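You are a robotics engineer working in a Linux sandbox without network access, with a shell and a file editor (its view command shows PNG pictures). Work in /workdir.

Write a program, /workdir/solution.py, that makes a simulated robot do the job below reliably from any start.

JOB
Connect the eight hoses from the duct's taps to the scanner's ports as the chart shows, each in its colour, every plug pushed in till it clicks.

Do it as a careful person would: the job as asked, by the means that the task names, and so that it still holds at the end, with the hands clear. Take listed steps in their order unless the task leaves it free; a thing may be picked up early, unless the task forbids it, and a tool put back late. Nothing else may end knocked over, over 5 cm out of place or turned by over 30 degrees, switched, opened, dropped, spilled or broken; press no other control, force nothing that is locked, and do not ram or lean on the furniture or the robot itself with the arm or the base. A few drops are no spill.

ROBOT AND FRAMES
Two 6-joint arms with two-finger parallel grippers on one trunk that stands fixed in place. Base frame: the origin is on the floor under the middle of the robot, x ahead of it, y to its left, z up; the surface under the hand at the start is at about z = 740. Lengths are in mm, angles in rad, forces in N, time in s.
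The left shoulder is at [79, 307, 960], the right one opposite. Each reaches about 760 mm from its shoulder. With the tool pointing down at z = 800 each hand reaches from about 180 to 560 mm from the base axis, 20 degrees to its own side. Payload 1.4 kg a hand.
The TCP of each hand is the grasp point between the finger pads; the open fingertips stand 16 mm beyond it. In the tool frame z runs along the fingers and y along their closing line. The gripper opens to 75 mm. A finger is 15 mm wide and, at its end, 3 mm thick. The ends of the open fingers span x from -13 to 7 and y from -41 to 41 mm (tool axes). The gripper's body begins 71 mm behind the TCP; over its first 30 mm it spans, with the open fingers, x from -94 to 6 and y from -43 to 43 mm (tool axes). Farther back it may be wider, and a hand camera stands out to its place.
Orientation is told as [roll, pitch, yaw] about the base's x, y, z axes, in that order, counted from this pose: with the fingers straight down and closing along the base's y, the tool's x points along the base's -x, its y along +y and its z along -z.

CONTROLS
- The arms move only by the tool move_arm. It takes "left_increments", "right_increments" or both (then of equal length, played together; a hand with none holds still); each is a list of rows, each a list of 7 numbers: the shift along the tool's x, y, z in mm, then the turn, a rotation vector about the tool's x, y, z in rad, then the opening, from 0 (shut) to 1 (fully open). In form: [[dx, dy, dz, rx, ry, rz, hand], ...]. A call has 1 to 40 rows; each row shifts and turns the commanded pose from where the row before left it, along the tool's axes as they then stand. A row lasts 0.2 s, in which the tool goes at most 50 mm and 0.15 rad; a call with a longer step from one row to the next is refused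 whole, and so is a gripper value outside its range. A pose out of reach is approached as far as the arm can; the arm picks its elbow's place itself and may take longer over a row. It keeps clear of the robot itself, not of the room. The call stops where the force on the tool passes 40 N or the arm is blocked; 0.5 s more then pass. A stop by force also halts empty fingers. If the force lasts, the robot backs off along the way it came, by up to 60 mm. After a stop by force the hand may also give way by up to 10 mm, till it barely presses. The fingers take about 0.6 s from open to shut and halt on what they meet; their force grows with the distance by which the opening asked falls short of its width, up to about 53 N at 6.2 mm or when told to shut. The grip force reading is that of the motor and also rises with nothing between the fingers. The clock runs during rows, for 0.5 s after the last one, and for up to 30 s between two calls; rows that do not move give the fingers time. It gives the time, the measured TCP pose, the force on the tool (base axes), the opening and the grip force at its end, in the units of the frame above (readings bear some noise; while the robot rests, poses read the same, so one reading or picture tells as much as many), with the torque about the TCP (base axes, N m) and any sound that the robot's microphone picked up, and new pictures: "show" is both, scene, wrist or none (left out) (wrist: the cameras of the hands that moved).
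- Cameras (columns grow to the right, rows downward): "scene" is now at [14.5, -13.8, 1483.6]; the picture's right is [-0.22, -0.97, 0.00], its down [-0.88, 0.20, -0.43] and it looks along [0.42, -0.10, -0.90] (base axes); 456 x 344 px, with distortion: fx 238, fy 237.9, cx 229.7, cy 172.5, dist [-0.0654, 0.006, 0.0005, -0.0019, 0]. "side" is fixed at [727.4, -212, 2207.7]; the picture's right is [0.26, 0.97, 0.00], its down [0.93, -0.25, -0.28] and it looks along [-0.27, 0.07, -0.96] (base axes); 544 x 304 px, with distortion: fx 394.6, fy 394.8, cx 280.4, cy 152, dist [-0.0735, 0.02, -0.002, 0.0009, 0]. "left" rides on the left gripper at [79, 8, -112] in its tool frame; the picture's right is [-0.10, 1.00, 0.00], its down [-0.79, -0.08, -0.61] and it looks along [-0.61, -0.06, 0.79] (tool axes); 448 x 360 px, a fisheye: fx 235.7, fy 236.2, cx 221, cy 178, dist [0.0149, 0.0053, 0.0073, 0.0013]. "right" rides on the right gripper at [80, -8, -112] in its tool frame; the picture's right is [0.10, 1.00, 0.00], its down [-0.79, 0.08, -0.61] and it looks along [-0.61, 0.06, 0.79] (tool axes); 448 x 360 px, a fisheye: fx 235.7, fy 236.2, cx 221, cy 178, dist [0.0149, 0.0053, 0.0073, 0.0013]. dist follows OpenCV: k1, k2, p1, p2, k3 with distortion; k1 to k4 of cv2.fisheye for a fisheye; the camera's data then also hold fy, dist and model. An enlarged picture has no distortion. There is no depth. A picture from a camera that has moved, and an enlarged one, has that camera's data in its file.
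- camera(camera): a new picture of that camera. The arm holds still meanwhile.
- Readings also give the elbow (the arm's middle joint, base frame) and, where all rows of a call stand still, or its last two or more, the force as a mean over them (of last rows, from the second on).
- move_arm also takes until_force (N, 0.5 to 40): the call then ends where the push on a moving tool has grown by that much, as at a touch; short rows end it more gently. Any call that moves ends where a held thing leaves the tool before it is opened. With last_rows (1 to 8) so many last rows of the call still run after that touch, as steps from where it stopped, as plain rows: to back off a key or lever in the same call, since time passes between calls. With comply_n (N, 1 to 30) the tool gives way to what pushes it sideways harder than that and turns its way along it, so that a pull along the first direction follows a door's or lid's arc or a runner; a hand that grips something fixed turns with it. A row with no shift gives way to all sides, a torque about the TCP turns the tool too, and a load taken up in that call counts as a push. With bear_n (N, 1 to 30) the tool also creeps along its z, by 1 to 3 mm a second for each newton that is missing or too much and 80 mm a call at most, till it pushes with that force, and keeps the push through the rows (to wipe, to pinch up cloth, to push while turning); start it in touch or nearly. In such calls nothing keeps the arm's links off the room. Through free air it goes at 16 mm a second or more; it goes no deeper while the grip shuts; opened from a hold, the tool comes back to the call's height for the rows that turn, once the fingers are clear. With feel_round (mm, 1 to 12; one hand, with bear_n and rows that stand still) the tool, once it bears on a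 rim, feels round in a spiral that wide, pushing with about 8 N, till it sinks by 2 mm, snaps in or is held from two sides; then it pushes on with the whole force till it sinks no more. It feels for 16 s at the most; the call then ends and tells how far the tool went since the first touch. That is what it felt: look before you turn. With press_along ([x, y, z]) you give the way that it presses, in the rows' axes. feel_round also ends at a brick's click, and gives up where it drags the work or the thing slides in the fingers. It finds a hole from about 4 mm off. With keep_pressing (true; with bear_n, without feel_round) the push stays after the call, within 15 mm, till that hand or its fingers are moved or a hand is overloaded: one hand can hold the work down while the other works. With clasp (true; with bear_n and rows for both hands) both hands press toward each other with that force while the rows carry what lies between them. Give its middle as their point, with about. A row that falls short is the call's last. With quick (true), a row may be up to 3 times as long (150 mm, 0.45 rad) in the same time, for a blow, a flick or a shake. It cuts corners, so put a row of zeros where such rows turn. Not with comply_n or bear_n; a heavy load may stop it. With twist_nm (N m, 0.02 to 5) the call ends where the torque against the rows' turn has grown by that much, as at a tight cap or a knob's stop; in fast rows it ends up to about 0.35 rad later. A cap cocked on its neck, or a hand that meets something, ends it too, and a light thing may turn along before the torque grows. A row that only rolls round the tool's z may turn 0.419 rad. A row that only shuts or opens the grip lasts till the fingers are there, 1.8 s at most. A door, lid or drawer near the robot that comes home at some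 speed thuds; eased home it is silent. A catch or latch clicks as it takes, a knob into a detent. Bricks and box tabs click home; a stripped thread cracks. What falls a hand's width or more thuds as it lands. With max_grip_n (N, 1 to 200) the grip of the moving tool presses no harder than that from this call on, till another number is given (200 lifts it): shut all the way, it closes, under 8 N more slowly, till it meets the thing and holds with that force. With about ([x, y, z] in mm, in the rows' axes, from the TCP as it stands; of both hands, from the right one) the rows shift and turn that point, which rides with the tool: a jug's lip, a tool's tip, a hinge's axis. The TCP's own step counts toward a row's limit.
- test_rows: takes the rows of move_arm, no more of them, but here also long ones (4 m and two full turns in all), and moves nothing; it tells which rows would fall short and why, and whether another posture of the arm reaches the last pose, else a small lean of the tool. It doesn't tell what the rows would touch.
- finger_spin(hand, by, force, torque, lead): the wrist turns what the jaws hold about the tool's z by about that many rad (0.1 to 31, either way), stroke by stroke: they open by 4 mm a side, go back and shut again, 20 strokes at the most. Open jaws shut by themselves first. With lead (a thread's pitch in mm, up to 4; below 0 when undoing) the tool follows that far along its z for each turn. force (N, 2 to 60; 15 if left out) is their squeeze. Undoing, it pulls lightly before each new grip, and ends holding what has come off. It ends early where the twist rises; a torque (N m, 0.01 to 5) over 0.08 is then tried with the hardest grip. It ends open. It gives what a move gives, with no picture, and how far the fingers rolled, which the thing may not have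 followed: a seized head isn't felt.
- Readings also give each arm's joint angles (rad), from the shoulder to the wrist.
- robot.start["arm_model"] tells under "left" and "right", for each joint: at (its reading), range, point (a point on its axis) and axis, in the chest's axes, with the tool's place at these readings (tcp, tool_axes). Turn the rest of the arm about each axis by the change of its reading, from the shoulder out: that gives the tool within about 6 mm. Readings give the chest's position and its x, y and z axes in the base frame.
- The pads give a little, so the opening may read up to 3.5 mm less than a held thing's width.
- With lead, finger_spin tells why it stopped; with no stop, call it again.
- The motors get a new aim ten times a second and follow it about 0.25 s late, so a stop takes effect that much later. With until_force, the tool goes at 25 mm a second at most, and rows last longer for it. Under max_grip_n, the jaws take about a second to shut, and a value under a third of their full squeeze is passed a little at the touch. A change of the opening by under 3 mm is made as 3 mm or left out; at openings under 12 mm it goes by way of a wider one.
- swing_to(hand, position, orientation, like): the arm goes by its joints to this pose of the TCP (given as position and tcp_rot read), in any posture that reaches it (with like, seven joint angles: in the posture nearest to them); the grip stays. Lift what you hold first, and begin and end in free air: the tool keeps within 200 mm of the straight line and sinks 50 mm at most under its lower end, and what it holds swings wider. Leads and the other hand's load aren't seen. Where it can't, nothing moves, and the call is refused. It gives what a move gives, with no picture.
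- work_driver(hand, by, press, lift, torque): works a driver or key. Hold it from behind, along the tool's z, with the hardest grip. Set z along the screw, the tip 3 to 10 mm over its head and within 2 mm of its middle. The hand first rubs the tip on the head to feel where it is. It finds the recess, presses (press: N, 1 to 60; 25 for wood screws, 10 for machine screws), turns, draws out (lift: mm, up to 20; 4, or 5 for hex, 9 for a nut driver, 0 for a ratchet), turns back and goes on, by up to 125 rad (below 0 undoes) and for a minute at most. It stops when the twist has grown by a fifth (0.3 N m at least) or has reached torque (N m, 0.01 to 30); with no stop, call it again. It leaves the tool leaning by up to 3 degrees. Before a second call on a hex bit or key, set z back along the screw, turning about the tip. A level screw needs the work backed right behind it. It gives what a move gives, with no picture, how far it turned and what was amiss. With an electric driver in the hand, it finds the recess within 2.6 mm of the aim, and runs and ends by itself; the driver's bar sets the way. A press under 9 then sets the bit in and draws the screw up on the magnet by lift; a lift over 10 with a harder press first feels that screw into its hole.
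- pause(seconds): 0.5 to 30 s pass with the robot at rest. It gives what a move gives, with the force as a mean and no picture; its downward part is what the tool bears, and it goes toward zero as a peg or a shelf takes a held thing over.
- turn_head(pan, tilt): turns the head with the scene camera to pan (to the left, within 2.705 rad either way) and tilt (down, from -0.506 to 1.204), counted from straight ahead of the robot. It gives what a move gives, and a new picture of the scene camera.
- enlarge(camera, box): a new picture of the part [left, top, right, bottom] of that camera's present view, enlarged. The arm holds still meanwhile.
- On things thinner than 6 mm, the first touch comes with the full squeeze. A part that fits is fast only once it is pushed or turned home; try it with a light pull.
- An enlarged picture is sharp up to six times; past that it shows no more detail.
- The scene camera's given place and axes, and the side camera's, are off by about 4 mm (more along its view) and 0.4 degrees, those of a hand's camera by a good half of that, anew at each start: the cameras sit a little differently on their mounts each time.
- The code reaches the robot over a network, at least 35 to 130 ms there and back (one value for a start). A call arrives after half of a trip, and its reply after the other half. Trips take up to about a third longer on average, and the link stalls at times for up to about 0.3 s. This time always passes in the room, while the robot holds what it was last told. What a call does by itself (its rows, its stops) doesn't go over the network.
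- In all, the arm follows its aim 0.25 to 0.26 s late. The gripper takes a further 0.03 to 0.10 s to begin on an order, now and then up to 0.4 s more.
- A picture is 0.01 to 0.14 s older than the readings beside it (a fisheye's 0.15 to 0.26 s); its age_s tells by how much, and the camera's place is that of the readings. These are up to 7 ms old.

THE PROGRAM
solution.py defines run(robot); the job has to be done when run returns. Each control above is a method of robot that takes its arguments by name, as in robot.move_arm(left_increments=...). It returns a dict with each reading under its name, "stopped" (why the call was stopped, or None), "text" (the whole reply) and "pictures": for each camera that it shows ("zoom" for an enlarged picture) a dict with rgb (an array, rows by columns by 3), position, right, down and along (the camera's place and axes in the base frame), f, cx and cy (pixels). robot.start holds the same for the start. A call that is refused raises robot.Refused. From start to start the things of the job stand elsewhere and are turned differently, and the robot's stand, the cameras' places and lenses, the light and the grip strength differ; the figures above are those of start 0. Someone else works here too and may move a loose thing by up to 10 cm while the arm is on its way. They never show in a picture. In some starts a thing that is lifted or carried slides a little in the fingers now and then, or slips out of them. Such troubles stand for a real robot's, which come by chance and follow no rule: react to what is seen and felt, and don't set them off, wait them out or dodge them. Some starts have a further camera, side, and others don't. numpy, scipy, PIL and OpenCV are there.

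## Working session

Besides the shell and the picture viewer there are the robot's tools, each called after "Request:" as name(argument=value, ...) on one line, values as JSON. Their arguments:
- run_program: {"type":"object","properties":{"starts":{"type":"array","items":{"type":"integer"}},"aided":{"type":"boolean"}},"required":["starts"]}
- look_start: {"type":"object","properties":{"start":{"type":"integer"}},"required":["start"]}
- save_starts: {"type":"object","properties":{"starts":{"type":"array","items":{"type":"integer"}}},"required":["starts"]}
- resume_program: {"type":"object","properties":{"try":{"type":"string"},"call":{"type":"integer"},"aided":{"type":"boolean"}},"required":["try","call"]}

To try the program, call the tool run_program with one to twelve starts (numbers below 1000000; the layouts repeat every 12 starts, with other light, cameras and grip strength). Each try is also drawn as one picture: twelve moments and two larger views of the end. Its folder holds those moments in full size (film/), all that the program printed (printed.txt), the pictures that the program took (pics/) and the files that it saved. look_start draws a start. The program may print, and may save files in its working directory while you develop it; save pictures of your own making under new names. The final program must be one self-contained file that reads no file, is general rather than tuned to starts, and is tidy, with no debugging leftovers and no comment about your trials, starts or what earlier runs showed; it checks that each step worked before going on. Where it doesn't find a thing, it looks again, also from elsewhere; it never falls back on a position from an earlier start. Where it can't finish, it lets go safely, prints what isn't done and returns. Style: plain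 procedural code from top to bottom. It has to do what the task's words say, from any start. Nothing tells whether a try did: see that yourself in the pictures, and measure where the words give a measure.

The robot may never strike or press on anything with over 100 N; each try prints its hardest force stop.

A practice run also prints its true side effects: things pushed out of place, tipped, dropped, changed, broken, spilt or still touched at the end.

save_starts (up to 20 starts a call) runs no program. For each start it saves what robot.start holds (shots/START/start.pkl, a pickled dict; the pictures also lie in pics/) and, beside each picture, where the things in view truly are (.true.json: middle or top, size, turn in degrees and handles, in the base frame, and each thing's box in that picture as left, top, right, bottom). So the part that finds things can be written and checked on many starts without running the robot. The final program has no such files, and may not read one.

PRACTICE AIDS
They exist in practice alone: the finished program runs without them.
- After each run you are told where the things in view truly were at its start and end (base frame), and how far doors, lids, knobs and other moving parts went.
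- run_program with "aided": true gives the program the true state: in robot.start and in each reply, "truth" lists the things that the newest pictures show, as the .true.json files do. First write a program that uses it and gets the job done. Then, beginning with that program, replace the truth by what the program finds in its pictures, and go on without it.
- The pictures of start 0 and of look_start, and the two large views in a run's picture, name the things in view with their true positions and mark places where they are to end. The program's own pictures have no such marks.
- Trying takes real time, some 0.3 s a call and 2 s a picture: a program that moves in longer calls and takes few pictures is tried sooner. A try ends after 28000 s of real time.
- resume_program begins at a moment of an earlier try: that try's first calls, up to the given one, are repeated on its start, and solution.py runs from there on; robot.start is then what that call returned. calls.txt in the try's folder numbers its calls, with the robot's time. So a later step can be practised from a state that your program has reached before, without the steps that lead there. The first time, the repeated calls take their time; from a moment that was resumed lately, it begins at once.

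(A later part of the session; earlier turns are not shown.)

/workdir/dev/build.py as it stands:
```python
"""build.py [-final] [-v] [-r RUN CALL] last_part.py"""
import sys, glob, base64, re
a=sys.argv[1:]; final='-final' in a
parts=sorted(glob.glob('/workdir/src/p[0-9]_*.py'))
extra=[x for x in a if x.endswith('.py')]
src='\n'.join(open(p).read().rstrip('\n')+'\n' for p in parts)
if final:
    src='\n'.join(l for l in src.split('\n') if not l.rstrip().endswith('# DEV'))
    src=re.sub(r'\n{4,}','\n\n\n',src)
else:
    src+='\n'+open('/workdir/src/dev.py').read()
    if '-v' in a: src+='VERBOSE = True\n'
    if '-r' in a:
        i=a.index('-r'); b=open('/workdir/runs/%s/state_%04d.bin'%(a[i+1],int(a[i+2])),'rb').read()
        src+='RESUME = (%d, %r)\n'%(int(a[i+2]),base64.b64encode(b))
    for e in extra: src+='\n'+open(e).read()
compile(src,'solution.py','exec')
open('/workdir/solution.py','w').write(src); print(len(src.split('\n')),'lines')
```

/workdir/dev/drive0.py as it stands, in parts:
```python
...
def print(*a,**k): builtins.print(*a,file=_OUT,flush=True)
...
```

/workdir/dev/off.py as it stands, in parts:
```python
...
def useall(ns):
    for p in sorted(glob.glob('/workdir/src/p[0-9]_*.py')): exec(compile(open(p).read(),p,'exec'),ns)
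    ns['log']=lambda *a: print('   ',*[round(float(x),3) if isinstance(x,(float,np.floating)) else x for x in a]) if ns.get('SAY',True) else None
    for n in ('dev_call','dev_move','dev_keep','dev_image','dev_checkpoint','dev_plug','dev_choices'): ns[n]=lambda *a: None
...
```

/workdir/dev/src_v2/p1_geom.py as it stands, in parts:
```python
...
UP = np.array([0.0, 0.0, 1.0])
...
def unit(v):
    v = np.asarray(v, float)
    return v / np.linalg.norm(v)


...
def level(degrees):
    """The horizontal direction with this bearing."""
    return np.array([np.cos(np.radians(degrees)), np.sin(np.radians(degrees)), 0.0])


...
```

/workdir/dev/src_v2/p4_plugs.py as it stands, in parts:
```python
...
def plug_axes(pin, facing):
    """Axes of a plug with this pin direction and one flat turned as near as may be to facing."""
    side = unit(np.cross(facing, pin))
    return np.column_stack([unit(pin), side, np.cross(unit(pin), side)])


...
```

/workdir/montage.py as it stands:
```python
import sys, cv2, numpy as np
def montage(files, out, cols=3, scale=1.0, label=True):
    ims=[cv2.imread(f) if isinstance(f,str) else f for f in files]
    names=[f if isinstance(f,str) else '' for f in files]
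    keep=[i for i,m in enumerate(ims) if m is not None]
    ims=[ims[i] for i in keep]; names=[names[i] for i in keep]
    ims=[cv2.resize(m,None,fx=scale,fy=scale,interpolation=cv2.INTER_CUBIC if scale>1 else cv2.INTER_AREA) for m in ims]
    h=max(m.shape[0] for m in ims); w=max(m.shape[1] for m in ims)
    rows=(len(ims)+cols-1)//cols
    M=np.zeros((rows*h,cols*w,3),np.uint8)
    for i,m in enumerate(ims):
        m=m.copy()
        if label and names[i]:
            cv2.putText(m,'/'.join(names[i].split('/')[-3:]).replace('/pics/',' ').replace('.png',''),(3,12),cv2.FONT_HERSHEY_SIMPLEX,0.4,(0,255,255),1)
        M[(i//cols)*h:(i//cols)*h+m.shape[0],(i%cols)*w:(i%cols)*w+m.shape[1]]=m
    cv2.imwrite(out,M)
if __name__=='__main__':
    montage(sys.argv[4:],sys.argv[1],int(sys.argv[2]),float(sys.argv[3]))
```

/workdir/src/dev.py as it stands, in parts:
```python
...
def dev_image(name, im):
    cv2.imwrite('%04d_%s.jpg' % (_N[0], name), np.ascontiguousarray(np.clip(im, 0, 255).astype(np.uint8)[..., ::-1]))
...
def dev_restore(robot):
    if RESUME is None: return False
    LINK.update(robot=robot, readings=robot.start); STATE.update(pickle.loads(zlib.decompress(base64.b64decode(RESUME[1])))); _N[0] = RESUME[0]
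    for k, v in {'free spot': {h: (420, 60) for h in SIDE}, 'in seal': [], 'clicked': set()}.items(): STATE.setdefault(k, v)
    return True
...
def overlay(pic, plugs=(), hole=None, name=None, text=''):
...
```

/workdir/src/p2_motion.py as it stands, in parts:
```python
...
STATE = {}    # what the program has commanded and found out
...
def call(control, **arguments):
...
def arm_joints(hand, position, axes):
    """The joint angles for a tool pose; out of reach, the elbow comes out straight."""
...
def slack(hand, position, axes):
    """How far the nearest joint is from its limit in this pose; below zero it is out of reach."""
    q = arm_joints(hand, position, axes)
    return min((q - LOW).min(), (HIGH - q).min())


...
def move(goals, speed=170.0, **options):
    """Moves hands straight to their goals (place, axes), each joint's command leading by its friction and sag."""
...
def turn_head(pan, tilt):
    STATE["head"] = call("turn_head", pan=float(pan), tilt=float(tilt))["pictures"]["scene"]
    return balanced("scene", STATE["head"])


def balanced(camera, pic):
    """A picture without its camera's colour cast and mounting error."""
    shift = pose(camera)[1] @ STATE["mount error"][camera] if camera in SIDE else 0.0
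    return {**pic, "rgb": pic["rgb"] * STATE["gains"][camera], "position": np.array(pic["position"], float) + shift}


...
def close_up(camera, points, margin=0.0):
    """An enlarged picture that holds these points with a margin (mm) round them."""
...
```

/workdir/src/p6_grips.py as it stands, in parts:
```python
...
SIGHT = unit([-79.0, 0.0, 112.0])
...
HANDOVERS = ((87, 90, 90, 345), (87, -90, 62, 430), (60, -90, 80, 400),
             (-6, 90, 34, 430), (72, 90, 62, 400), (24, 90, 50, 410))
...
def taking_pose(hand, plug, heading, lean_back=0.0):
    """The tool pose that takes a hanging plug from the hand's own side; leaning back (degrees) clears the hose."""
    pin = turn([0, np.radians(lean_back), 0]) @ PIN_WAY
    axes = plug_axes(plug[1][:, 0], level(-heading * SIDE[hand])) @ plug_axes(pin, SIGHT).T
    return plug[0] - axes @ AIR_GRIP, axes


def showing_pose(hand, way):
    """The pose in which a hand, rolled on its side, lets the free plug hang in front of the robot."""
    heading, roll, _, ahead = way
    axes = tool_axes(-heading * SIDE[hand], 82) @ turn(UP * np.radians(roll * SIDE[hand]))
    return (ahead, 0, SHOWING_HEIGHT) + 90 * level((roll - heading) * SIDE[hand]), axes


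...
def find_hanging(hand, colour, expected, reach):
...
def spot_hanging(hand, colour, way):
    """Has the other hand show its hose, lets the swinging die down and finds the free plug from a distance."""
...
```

```bash
cd /workdir; cat > tmp/t2.py <<'E'
import sys; sys.path.insert(0,'/workdir/dev')
from off import *
ns={}; useall(ns); globals().update({k:v for k,v in ns.items() if not k.startswith('__')})
hand='right'; tk='left'
for ahead in (300,345,390):
  for y in (0,-60,60):
    print(ahead,y,'holder',[round(float(slack(hand,(p:=showing_pose(hand,(h,90,0,ahead)))[0]+(0,y,0),p[1])),2) for h in (87,95,105)],end=' | ')
    for hd in (90,105,120,135):
        out=[]
        for pin in (-UP,unit([-0.5,0.1,-0.86])):
            t=taking_pose(tk,(np.array([ahead,y,1015.]),plug_axes(pin,level(90))),hd)
            out.append('%.2f/%.2f'%(slack(tk,*t),slack(tk,t[0]-(140 if pin[0]==0 else 60)*t[1]@SIGHT,t[1])))
        print(hd,*out,end='  ')
    print()
t=taking_pose(tk,(np.array([345,0,1015.]),plug_axes(unit([-0.5,0.1,-0.86]),level(90))),120); print(arm_joints(tk,*t))
t=taking_pose(tk,(np.array([345,0,1015.]),plug_axes(-UP,level(90))),120); print(arm_joints(tk,*t), arm_joints(tk,t[0]-140*t[1]@SIGHT,t[1]))
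E
python3 tmp/t2.py
```

```text
300 0 holder [0.23, 0.11, -0.19] | 90 0.83/0.39 0.35/0.12  105 0.63/0.02 0.02/-0.23  120 0.21/-0.37 -0.45/-0.64  135 -0.24/-0.91 -1.09/-1.15  
300 -60 holder [0.07, -0.19, -0.99] | 90 0.92/0.68 0.48/0.31  105 0.73/0.27 0.19/-0.04  120 0.35/-0.22 -0.36/-0.60  135 -0.18/-0.79 -0.93/-1.05  
300 60 holder [0.3, 0.23, 0.08] | 90 0.72/0.06 0.15/-0.10  105 0.41/-0.22 -0.18/-0.40  120 0.02/-0.51 -0.56/-0.70  135 -0.34/-1.01 -0.90/-1.03  
345 0 holder [0.19, 0.05, -0.35] | 90 0.78/0.37 0.18/-0.03  105 0.51/-0.07 -0.22/-0.45  120 0.04/-0.59 -0.83/-0.96  135 -0.50/-0.89 -1.10/-1.15  
345 -60 holder [0.02, -0.3, -0.97] | 90 0.86/0.63 0.29/0.14  105 0.63/0.16 -0.13/-0.33  120 0.15/-0.51 -0.63/-0.81  135 -0.53/-0.79 -0.98/-1.06  
345 60 holder [0.28, 0.19, -0.15] | 90 0.69/0.08 0.01/-0.22  105 0.31/-0.28 -0.37/-0.57  120 -0.12/-0.71 -0.83/-1.08  135 -0.52/-0.98 -1.20/-1.22  
390 0 holder [0.16, -0.01, -0.52] | 90 0.74/0.32 -0.06/-0.24  105 0.37/-0.19 -0.56/-0.73  120 -0.20/-0.76 -0.85/-0.96  135 -0.70/-0.87 -1.11/-1.15  
390 -60 holder [-0.02, -0.4, -0.88] | 90 0.82/0.56 -0.11/-0.13  105 0.48/0.01 -0.36/-0.56  120 -0.27/-0.62 -0.68/-0.83  135 -0.56/-0.78 -1.01/-1.07  
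390 60 holder [0.25, -0.15, -0.15] | 90 0.63/0.06 -0.19/-0.39  105 0.19/-0.39 -0.74/-0.88  120 -0.30/-0.87 -0.99/-1.06  135 -0.83/-0.95 -1.19/-1.20  
[-0.47  1.14  0.    2.36 -1.08 -1.66]
[-0.52  0.51  0.91  1.49 -0.94 -1.58] [-0.18  0.84  0.37  2.12 -0.87 -2.12]
```

```bash
cd /workdir; cat > dev/e30.py <<'E'
def run(robot):
    dev_restore(robot)
    hand, colour = "left", "blue"
    turn_head(0, 0.85)
    def shot(): dev_image("head", overlay(close_up("scene", [(345, 0, 1000), (430, 0, 1290)], 70)))
    way = HANDOVERS[0]
    plug = spot_hanging(hand, colour, way); shot()
    for standoff in (60, 30, 15, 0):
        position, axes = taking_pose(hand, plug, way[2], 0)
        STATE["opening"][hand] = 1.0
        move({hand: (position - standoff * axes @ SIGHT, axes)}, 60)
        p = find_hanging(hand, colour, plug[0], 45); shot()
        if standoff > 20: plug = p
    dev_image("full", overlay(balanced(hand, call("camera", camera=hand)["pictures"][hand])))
    dev_image("other", overlay(balanced("right", call("camera", camera="right")["pictures"]["right"])))
E
python3 dev/build.py -r 042_start6 504 dev/e30.py
```

```text
1820 lines
```

Request:
resume_program(try="042_start6", call=504, aided=true)

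```text
start 6: the program ran to its end; ended at 781 s after 19 calls; force stops 0; side effects: blue test hose b is still touched; blue test hose is still touched; picture: runs/044_start6/film.png
truly, at the start (base frame, mm): red test hose middle [303.0, 443.0, 744.0]; red hose plug middle [297.0, 340.0, 747.0], turned -171.0 degrees; red hose plug middle [339.0, 346.0, 747.0], turned -171.0 degrees; red test hose middle [426.0, 326.0, 744.0]; red hose plug middle [461.0, 230.0, 747.0], turned -148.0 degrees; red hose plug middle [497.0, 252.0, 747.0], turned -148.0 degrees; red test hose middle [488.0, 448.0, 744.0]; red hose plug middle [476.0, 346.0, 747.0], turned -175.0 degrees; red hose plug middle [517.0, 350.0, 747.0], turned -175.0 degrees; red test hose middle [574.0, 366.0, 744.0]; red hose plug middle [599.0, 266.0, 747.0], turned -154.0 degrees; red hose plug middle [637.0, 285.0, 747.0], turned -154.0 degrees; blue test hose middle [320.0, -392.0, 745.0]; blue hose plug middle [304.0, -290.0, 747.0], turned -2.0 degrees; blue hose plug middle [349.0, -293.0, 747.0], turned -4.0 degrees; blue test hose middle [367.0, -350.0, 744.0]
truly, at the end (base frame, mm): red test hose middle [474.0, 109.0, 865.0]; red hose plug middle [387.0, 155.0, 790.0], turned -18.0 degrees; red hose plug middle [555.0, 105.0, 856.0], turned 42.0 degrees; red test hose middle [456.0, 186.0, 909.0]; red hose plug middle [555.0, 185.0, 856.0], turned 50.0 degrees; red hose plug middle [387.0, 197.0, 790.0], turned -63.0 degrees; red test hose middle [464.0, 86.0, 903.0]; red hose plug middle [555.0, 145.0, 856.0], turned 59.0 degrees; red hose plug middle [387.0, 29.0, 790.0], turned -59.0 degrees; red test hose middle [466.0, 163.0, 904.0]; red hose plug middle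 [555.0, 225.0, 856.0], turned 69.0 degrees; red hose plug middle [387.0, 113.0, 790.0], turned -64.0 degrees; blue test hose middle [457.0, -26.0, 908.0]; blue hose plug middle [554.0, -5.0, 856.0], turned 137.0 degrees; blue hose plug middle [387.0, -55.0, 790.0], turned -114.0 degrees; blue test hose middle [466.0, 18.0, 904.0]
```

```bash
cd /workdir; cut -c1-150 runs/044_start6/out.txt; python3 montage.py tmp/m.png 4 0.9 runs/044_start6/*head.jpg runs/044_start6/*full.jpg runs/044_start6/*other.jpg
```

```text
 508  766.4 hanging l [ 331.    2. 1013.] pin 20.0 y -14.8 dep 147.2 th 64.5 side -31.2 roll 19 mis 0.07 q 0.00 w 75.0
 508  766.4   hangs at [-14.   2. -12.] (87, 90, 90, 345)
 511  769.3 hanging l [ 330.  -15. 1013.] pin 9.6 y -1.2 dep 86.3 th 61.8 side -30.9 roll -11 mis 0.06 q 0.86 w 75.0
 514  774.5 hanging l [ 328.  -15. 1013.] pin 8.9 y 1.0 dep 40.1 th 53.9 side -0.1 roll -8 mis 0.07 q 0.86 w 75.0
 517  777.1 hanging l [ 328.  -15. 1013.] pin 8.9 y 0.9 dep 24.7 th 54.3 side -0.3 roll -8 mis 0.10 q 0.84 w 75.0
 520  779.7 hanging l [ 326.  -26. 1014.] pin 6.4 y -2.4 dep 21.0 th 55.7 side -0.3 roll -13 mis 0.15 q 0.82 w 75.0
```

View /workdir/tmp/m.png

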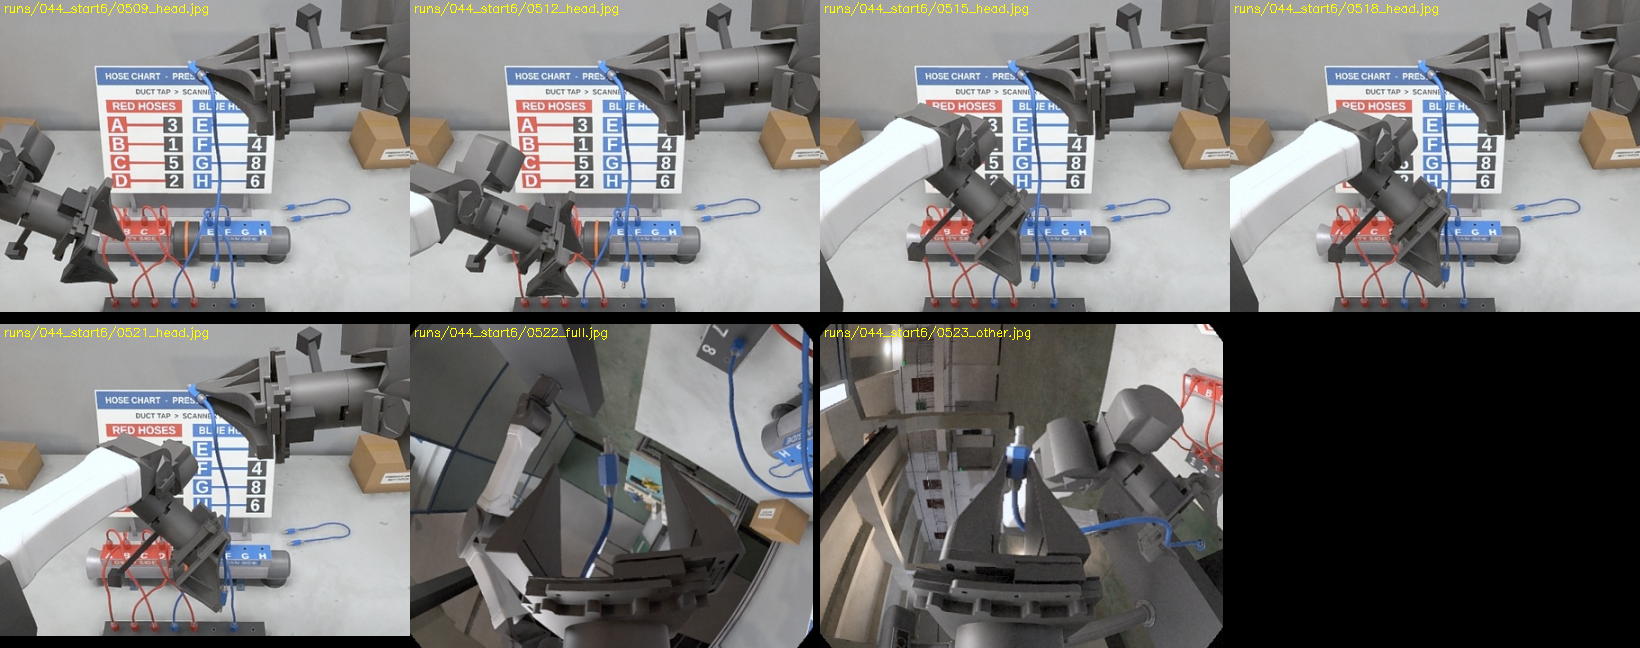

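```bash
cd /workdir && wc -l src/*.py && cat src/p6_grips.py
```

```text
   67 src/dev.py
  134 src/p1_geom.py
  293 src/p2_motion.py
  142 src/p3_rig.py
  195 src/p4_plugs.py
   72 src/p5_plates.py
  193 src/p6_grips.py
  292 src/p7_table.py
  300 src/p8_insert.py
  106 src/p9_main.py
 1794 total

# ---------------------------------------------------------------- holding plugs

# In the tool's frame: the camera's line of sight to the fingertips, the way a held pin points, and where
# the middle of a plug comes to sit when it is taken from the table or in the air.
SIGHT = unit([-79.0, 0.0, 112.0])
PIN_WAY = unit([np.sin(np.radians(54)), 0.0, np.cos(np.radians(54))])
TABLE_GRIP = 7.0 * PIN_WAY + 11.8 * SIGHT
AIR_GRIP = 7.6 * PIN_WAY + 9.8 * SIGHT
STEEP_WAY, STEEP_GRIP = unit([np.sin(np.radians(26)), 0.0, np.cos(np.radians(26))]), np.array([-1.5, 0.0, 11.0])
# Ways to hand a hose over: the holding hand's heading and roll, the taking hand's heading (all in degrees),
# and how far ahead of the robot the free plug hangs.
HANDOVERS = ((87, 90, 90, 345), (87, -90, 62, 430), (60, -90, 80, 400),
             (-6, 90, 34, 430), (72, 90, 62, 400), (24, 90, 50, 410))
HANGING_HEIGHT, SHOWING_HEIGHT = 1025.0, 1295.0


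def held_plug(hand):
    """The held plug's frame in the base frame."""
    tool, held = pose(hand), STATE["held"][hand]
    return placed(tool, held[0]), tool[1] @ held[1]


def note_held(hand, plug):
    position, axes = pose(hand)
    STATE["held"][hand] = axes.T @ (plug[0] - position), axes.T @ plug[1]


def grips(hand):
    """Whether the shut fingers have anything between them, if only the hose."""
    return STATE["opening"][hand] == 0 and reading(hand, "grip_width") > 0.8


def holds(hand):
    """Whether a plug is still between the fingers."""
    if hand in STATE["held"] and not 11.0 < reading(hand, "grip_width") < 17.0:
        log("LOST", hand, reading(hand, "grip_width"))  # DEV
        del STATE["held"][hand]
    return hand in STATE["held"]


def carry(goals, speed=170.0):
    """Moves hands and checks that they get there with what they hold."""
    holding = [hand for hand in SIDE if holds(hand)]
    if move(goals, speed)["stopped"]:
        raise Trouble("an arm was held up")
    if not all([holds(hand) for hand in holding]):
        raise Trouble("a plug slipped out")


def inspect(hand, colour, pic=None):
    """Measures how the plug sits in the fingers; with a picture given, the last measure is kept to if it fits."""
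    plug, quality = held_plug(hand), 0.0
    if pic is not None:
        plug, quality = refine_plug(pic, plug, [1, 1, 1, 2, 1.5, 1.5])
        log("  track", hand, quality)  # DEV
    if quality < 0.55:
        pic = close_up(hand, placed(held_plug(hand), [TIP, -0.8 * TIP]), 8)
        plug = held_plug(hand)
        guesses = [(plug[0] + plug[1][:, 0] * shift, plug[1]) for shift in range(-9, 10, 3)]
        plug, misfit = fit_plug(coloured(pic, colour, plug[0]), guesses, [4, 4, 0.1, 0.1, 0.1, 1])
        plug, quality = sharpened(pic, plug, (-7, -3.5, 0, 3.5, 7), (-12, 0, 12))
        dev_plug("held", hand, pic, plug, misfit, quality)  # DEV
        if misfit > 0.4:
            raise Trouble("the plug does not show between the fingers")
    note_held(hand, plug)


def grip_fault(hand):
    """How far the grip is from one that can push the plug home; up to 1 will do."""
    middle, axes = STATE["held"][hand]
    pin = axes[:, 0]
    lean = np.degrees(np.arctan2(pin[0], pin[2]))
    past_tips = (middle - (5, 0, 16)) @ pin
    return max(abs(lean - 53) / 10, abs(pin[1]) / 0.15, abs(past_tips + 6) / 5, abs(middle @ SIGHT - 9) / 7.5)


def close_on(hand, plug):
    """Shuts the fingers on a plug, which they centre and straighten; returns whether they hold it."""
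    note_held(hand, plug)
    middle, axes = STATE["held"][hand]
    STATE["held"][hand] = middle * (1, 0, 1), turn_onto(axes[:, 0], axes[:, 0] * (1, 0, 1)) @ axes
    grip(hand, 0)
    return holds(hand)


def taking_pose(hand, plug, heading, lean_back=0.0):
    """The tool pose that takes a hanging plug from the hand's own side; leaning back (degrees) clears the hose."""
    pin = turn([0, np.radians(lean_back), 0]) @ PIN_WAY
    axes = plug_axes(plug[1][:, 0], level(-heading * SIDE[hand])) @ plug_axes(pin, SIGHT).T
    return plug[0] - axes @ AIR_GRIP, axes


def showing_pose(hand, way):
    """The pose in which a hand, rolled on its side, lets the free plug hang in front of the robot."""
    heading, roll, _, ahead = way
    axes = tool_axes(-heading * SIDE[hand], 82) @ turn(UP * np.radians(roll * SIDE[hand]))
    return (ahead, 0, SHOWING_HEIGHT) + 90 * level((roll - heading) * SIDE[hand]), axes


def hang_out(hand, roll):
    """Raises a hose beside the rig, letting it swing round in front of the hand so that it hangs free of it."""
    (x, y, z), rolled = pose(hand)[0], -np.degrees(joints(hand)[5])
    if z > SHOWING_HEIGHT - 40 and rolled * roll * SIDE[hand] > 0:
        return
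    y = SIDE[hand] * max(SIDE[hand] * y, SIDE[hand] * beside_rig(hand, 330)[1])
    top = (430, y, SHOWING_HEIGHT - 10)
    if z > 1000:
        carry({hand: in_line(hand, top, 60, np.clip(rolled, -90, 90))})
    carry({hand: in_line(hand, (np.clip(x, 340, 440), y, 1060), 30)})
    carry({hand: in_line(hand, top, 60, roll * SIDE[hand])})


def find_hanging(hand, colour, expected, reach):
    pic = close_up(hand, expected, 0.75 * reach + 28)
    found = hanging_plugs(coloured(pic, colour, expected), expected, reach)
    if not found:
        return None
    plug, misfit = min(found, key=lambda fit: fit[1] + np.linalg.norm(fit[0][0] - expected) / 2000)
    quality = 0  # DEV
    if reach < 50:
        plug, quality = sharpened(pic, plug, leans=(-8, 8))
    dev_plug("hanging", hand, pic, plug, misfit, quality)  # DEV
    return plug


def spot_hanging(hand, colour, way):
    """Has the other hand show its hose, lets the swinging die down and finds the free plug from a distance."""
    _, roll, heading, ahead = way
    expected = np.array([ahead, 0.0, HANGING_HEIGHT])
    hang_out(OTHER[hand], roll)
    STATE["opening"][hand] = 1.0
    for shift in (0 * UP, -40 * UP, 70 * UP):
        position, axes = taking_pose(hand, (expected + shift, plug_axes(-UP, level(0))), heading)
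        carry({OTHER[hand]: showing_pose(OTHER[hand], way), hand: (position - 140 * axes @ SIGHT, axes)})
        call("pause", seconds=4)
        plug = find_hanging(hand, colour, expected, 130)
        if plug is not None:
            log("  hangs at", (plug[0] - expected).round(), way)  # DEV
            return plug[0], plug_axes(-UP, level(0))
    raise Trouble("the hanging plug is not in view")


def close_in(hand, colour, plug, heading):
    """Brings the open fingers round a hanging plug and returns its frame; None if the hose keeps it away from them."""
    lean_back = 0.0
    for standoff in (60, 24, 0, 0, 0, 0, 0, 0):
        position, axes = taking_pose(hand, plug, heading, lean_back)
        STATE["opening"][hand] = 1.0 if standoff > 30 else 42 / 75
        tool = position - standoff * axes @ SIGHT, axes
        if not (reaches(hand, position, axes, 0.02) and reaches(hand, *tool, 0.0)):
            return None
        if move({hand: tool}, 100 if standoff else 60)["stopped"]:
            return None
        expected = plug[0]
        plug = find_hanging(hand, colour, expected, 25 + standoff / 3) or find_hanging(hand, colour, expected, 70)
        if plug is None:
            return None
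        off, pin = pose(hand)[1].T @ (plug[0] - pose(hand)[0]) - AIR_GRIP, pose(hand)[1].T @ plug[1][:, 0]
        if standoff < 30 and off @ SIGHT > standoff + 24 - 2.5 * lean_back:
            return None
        if standoff:
            continue
        if abs(off @ PIN_WAY) < 2.6 and -5 < off @ SIGHT < 3.5 and abs(off[1]) < 7 and angle_between(pin, PIN_WAY) < 7.5:
            return plug
        if off @ SIGHT >= 3.5:
            lean_back = min(lean_back + 3, 6)
        call("pause", seconds=1.5)
    return None


def take_hanging(hand, colour):
    """Takes the plug that hangs under the other hand; if the hose's bend is in the way, it is met from another side."""
    for way in HANDOVERS:
        for _ in range(2):
            plug = close_in(hand, colour, spot_hanging(hand, colour, way), way[2])
            if plug is not None and close_on(hand, plug):
                inspect(hand, colour)
                if grip_fault(hand) < 0.95:
                    return
                log("NOTE poor grip %.2f" % grip_fault(hand))  # DEV
            relax(hand, opening=60)
            carry({hand: shifted(hand, -100 * unit(pose(hand)[1] @ SIGHT * (1, 1, 0)))})
            if plug is None:
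                break
    raise Trouble("the hanging plug does not come between the fingers")


def hand_back(hand):
    """Leaves a hose to the other hand, letting go of the plug near where it is going to hang."""
    place = np.array([HANDOVERS[0][3], 15 * SIDE[hand], HANGING_HEIGHT])
    carry({OTHER[hand]: showing_pose(OTHER[hand], HANDOVERS[0]), hand: upright(hand, -75 * SIDE[hand], place)})
    let_go(hand)
```

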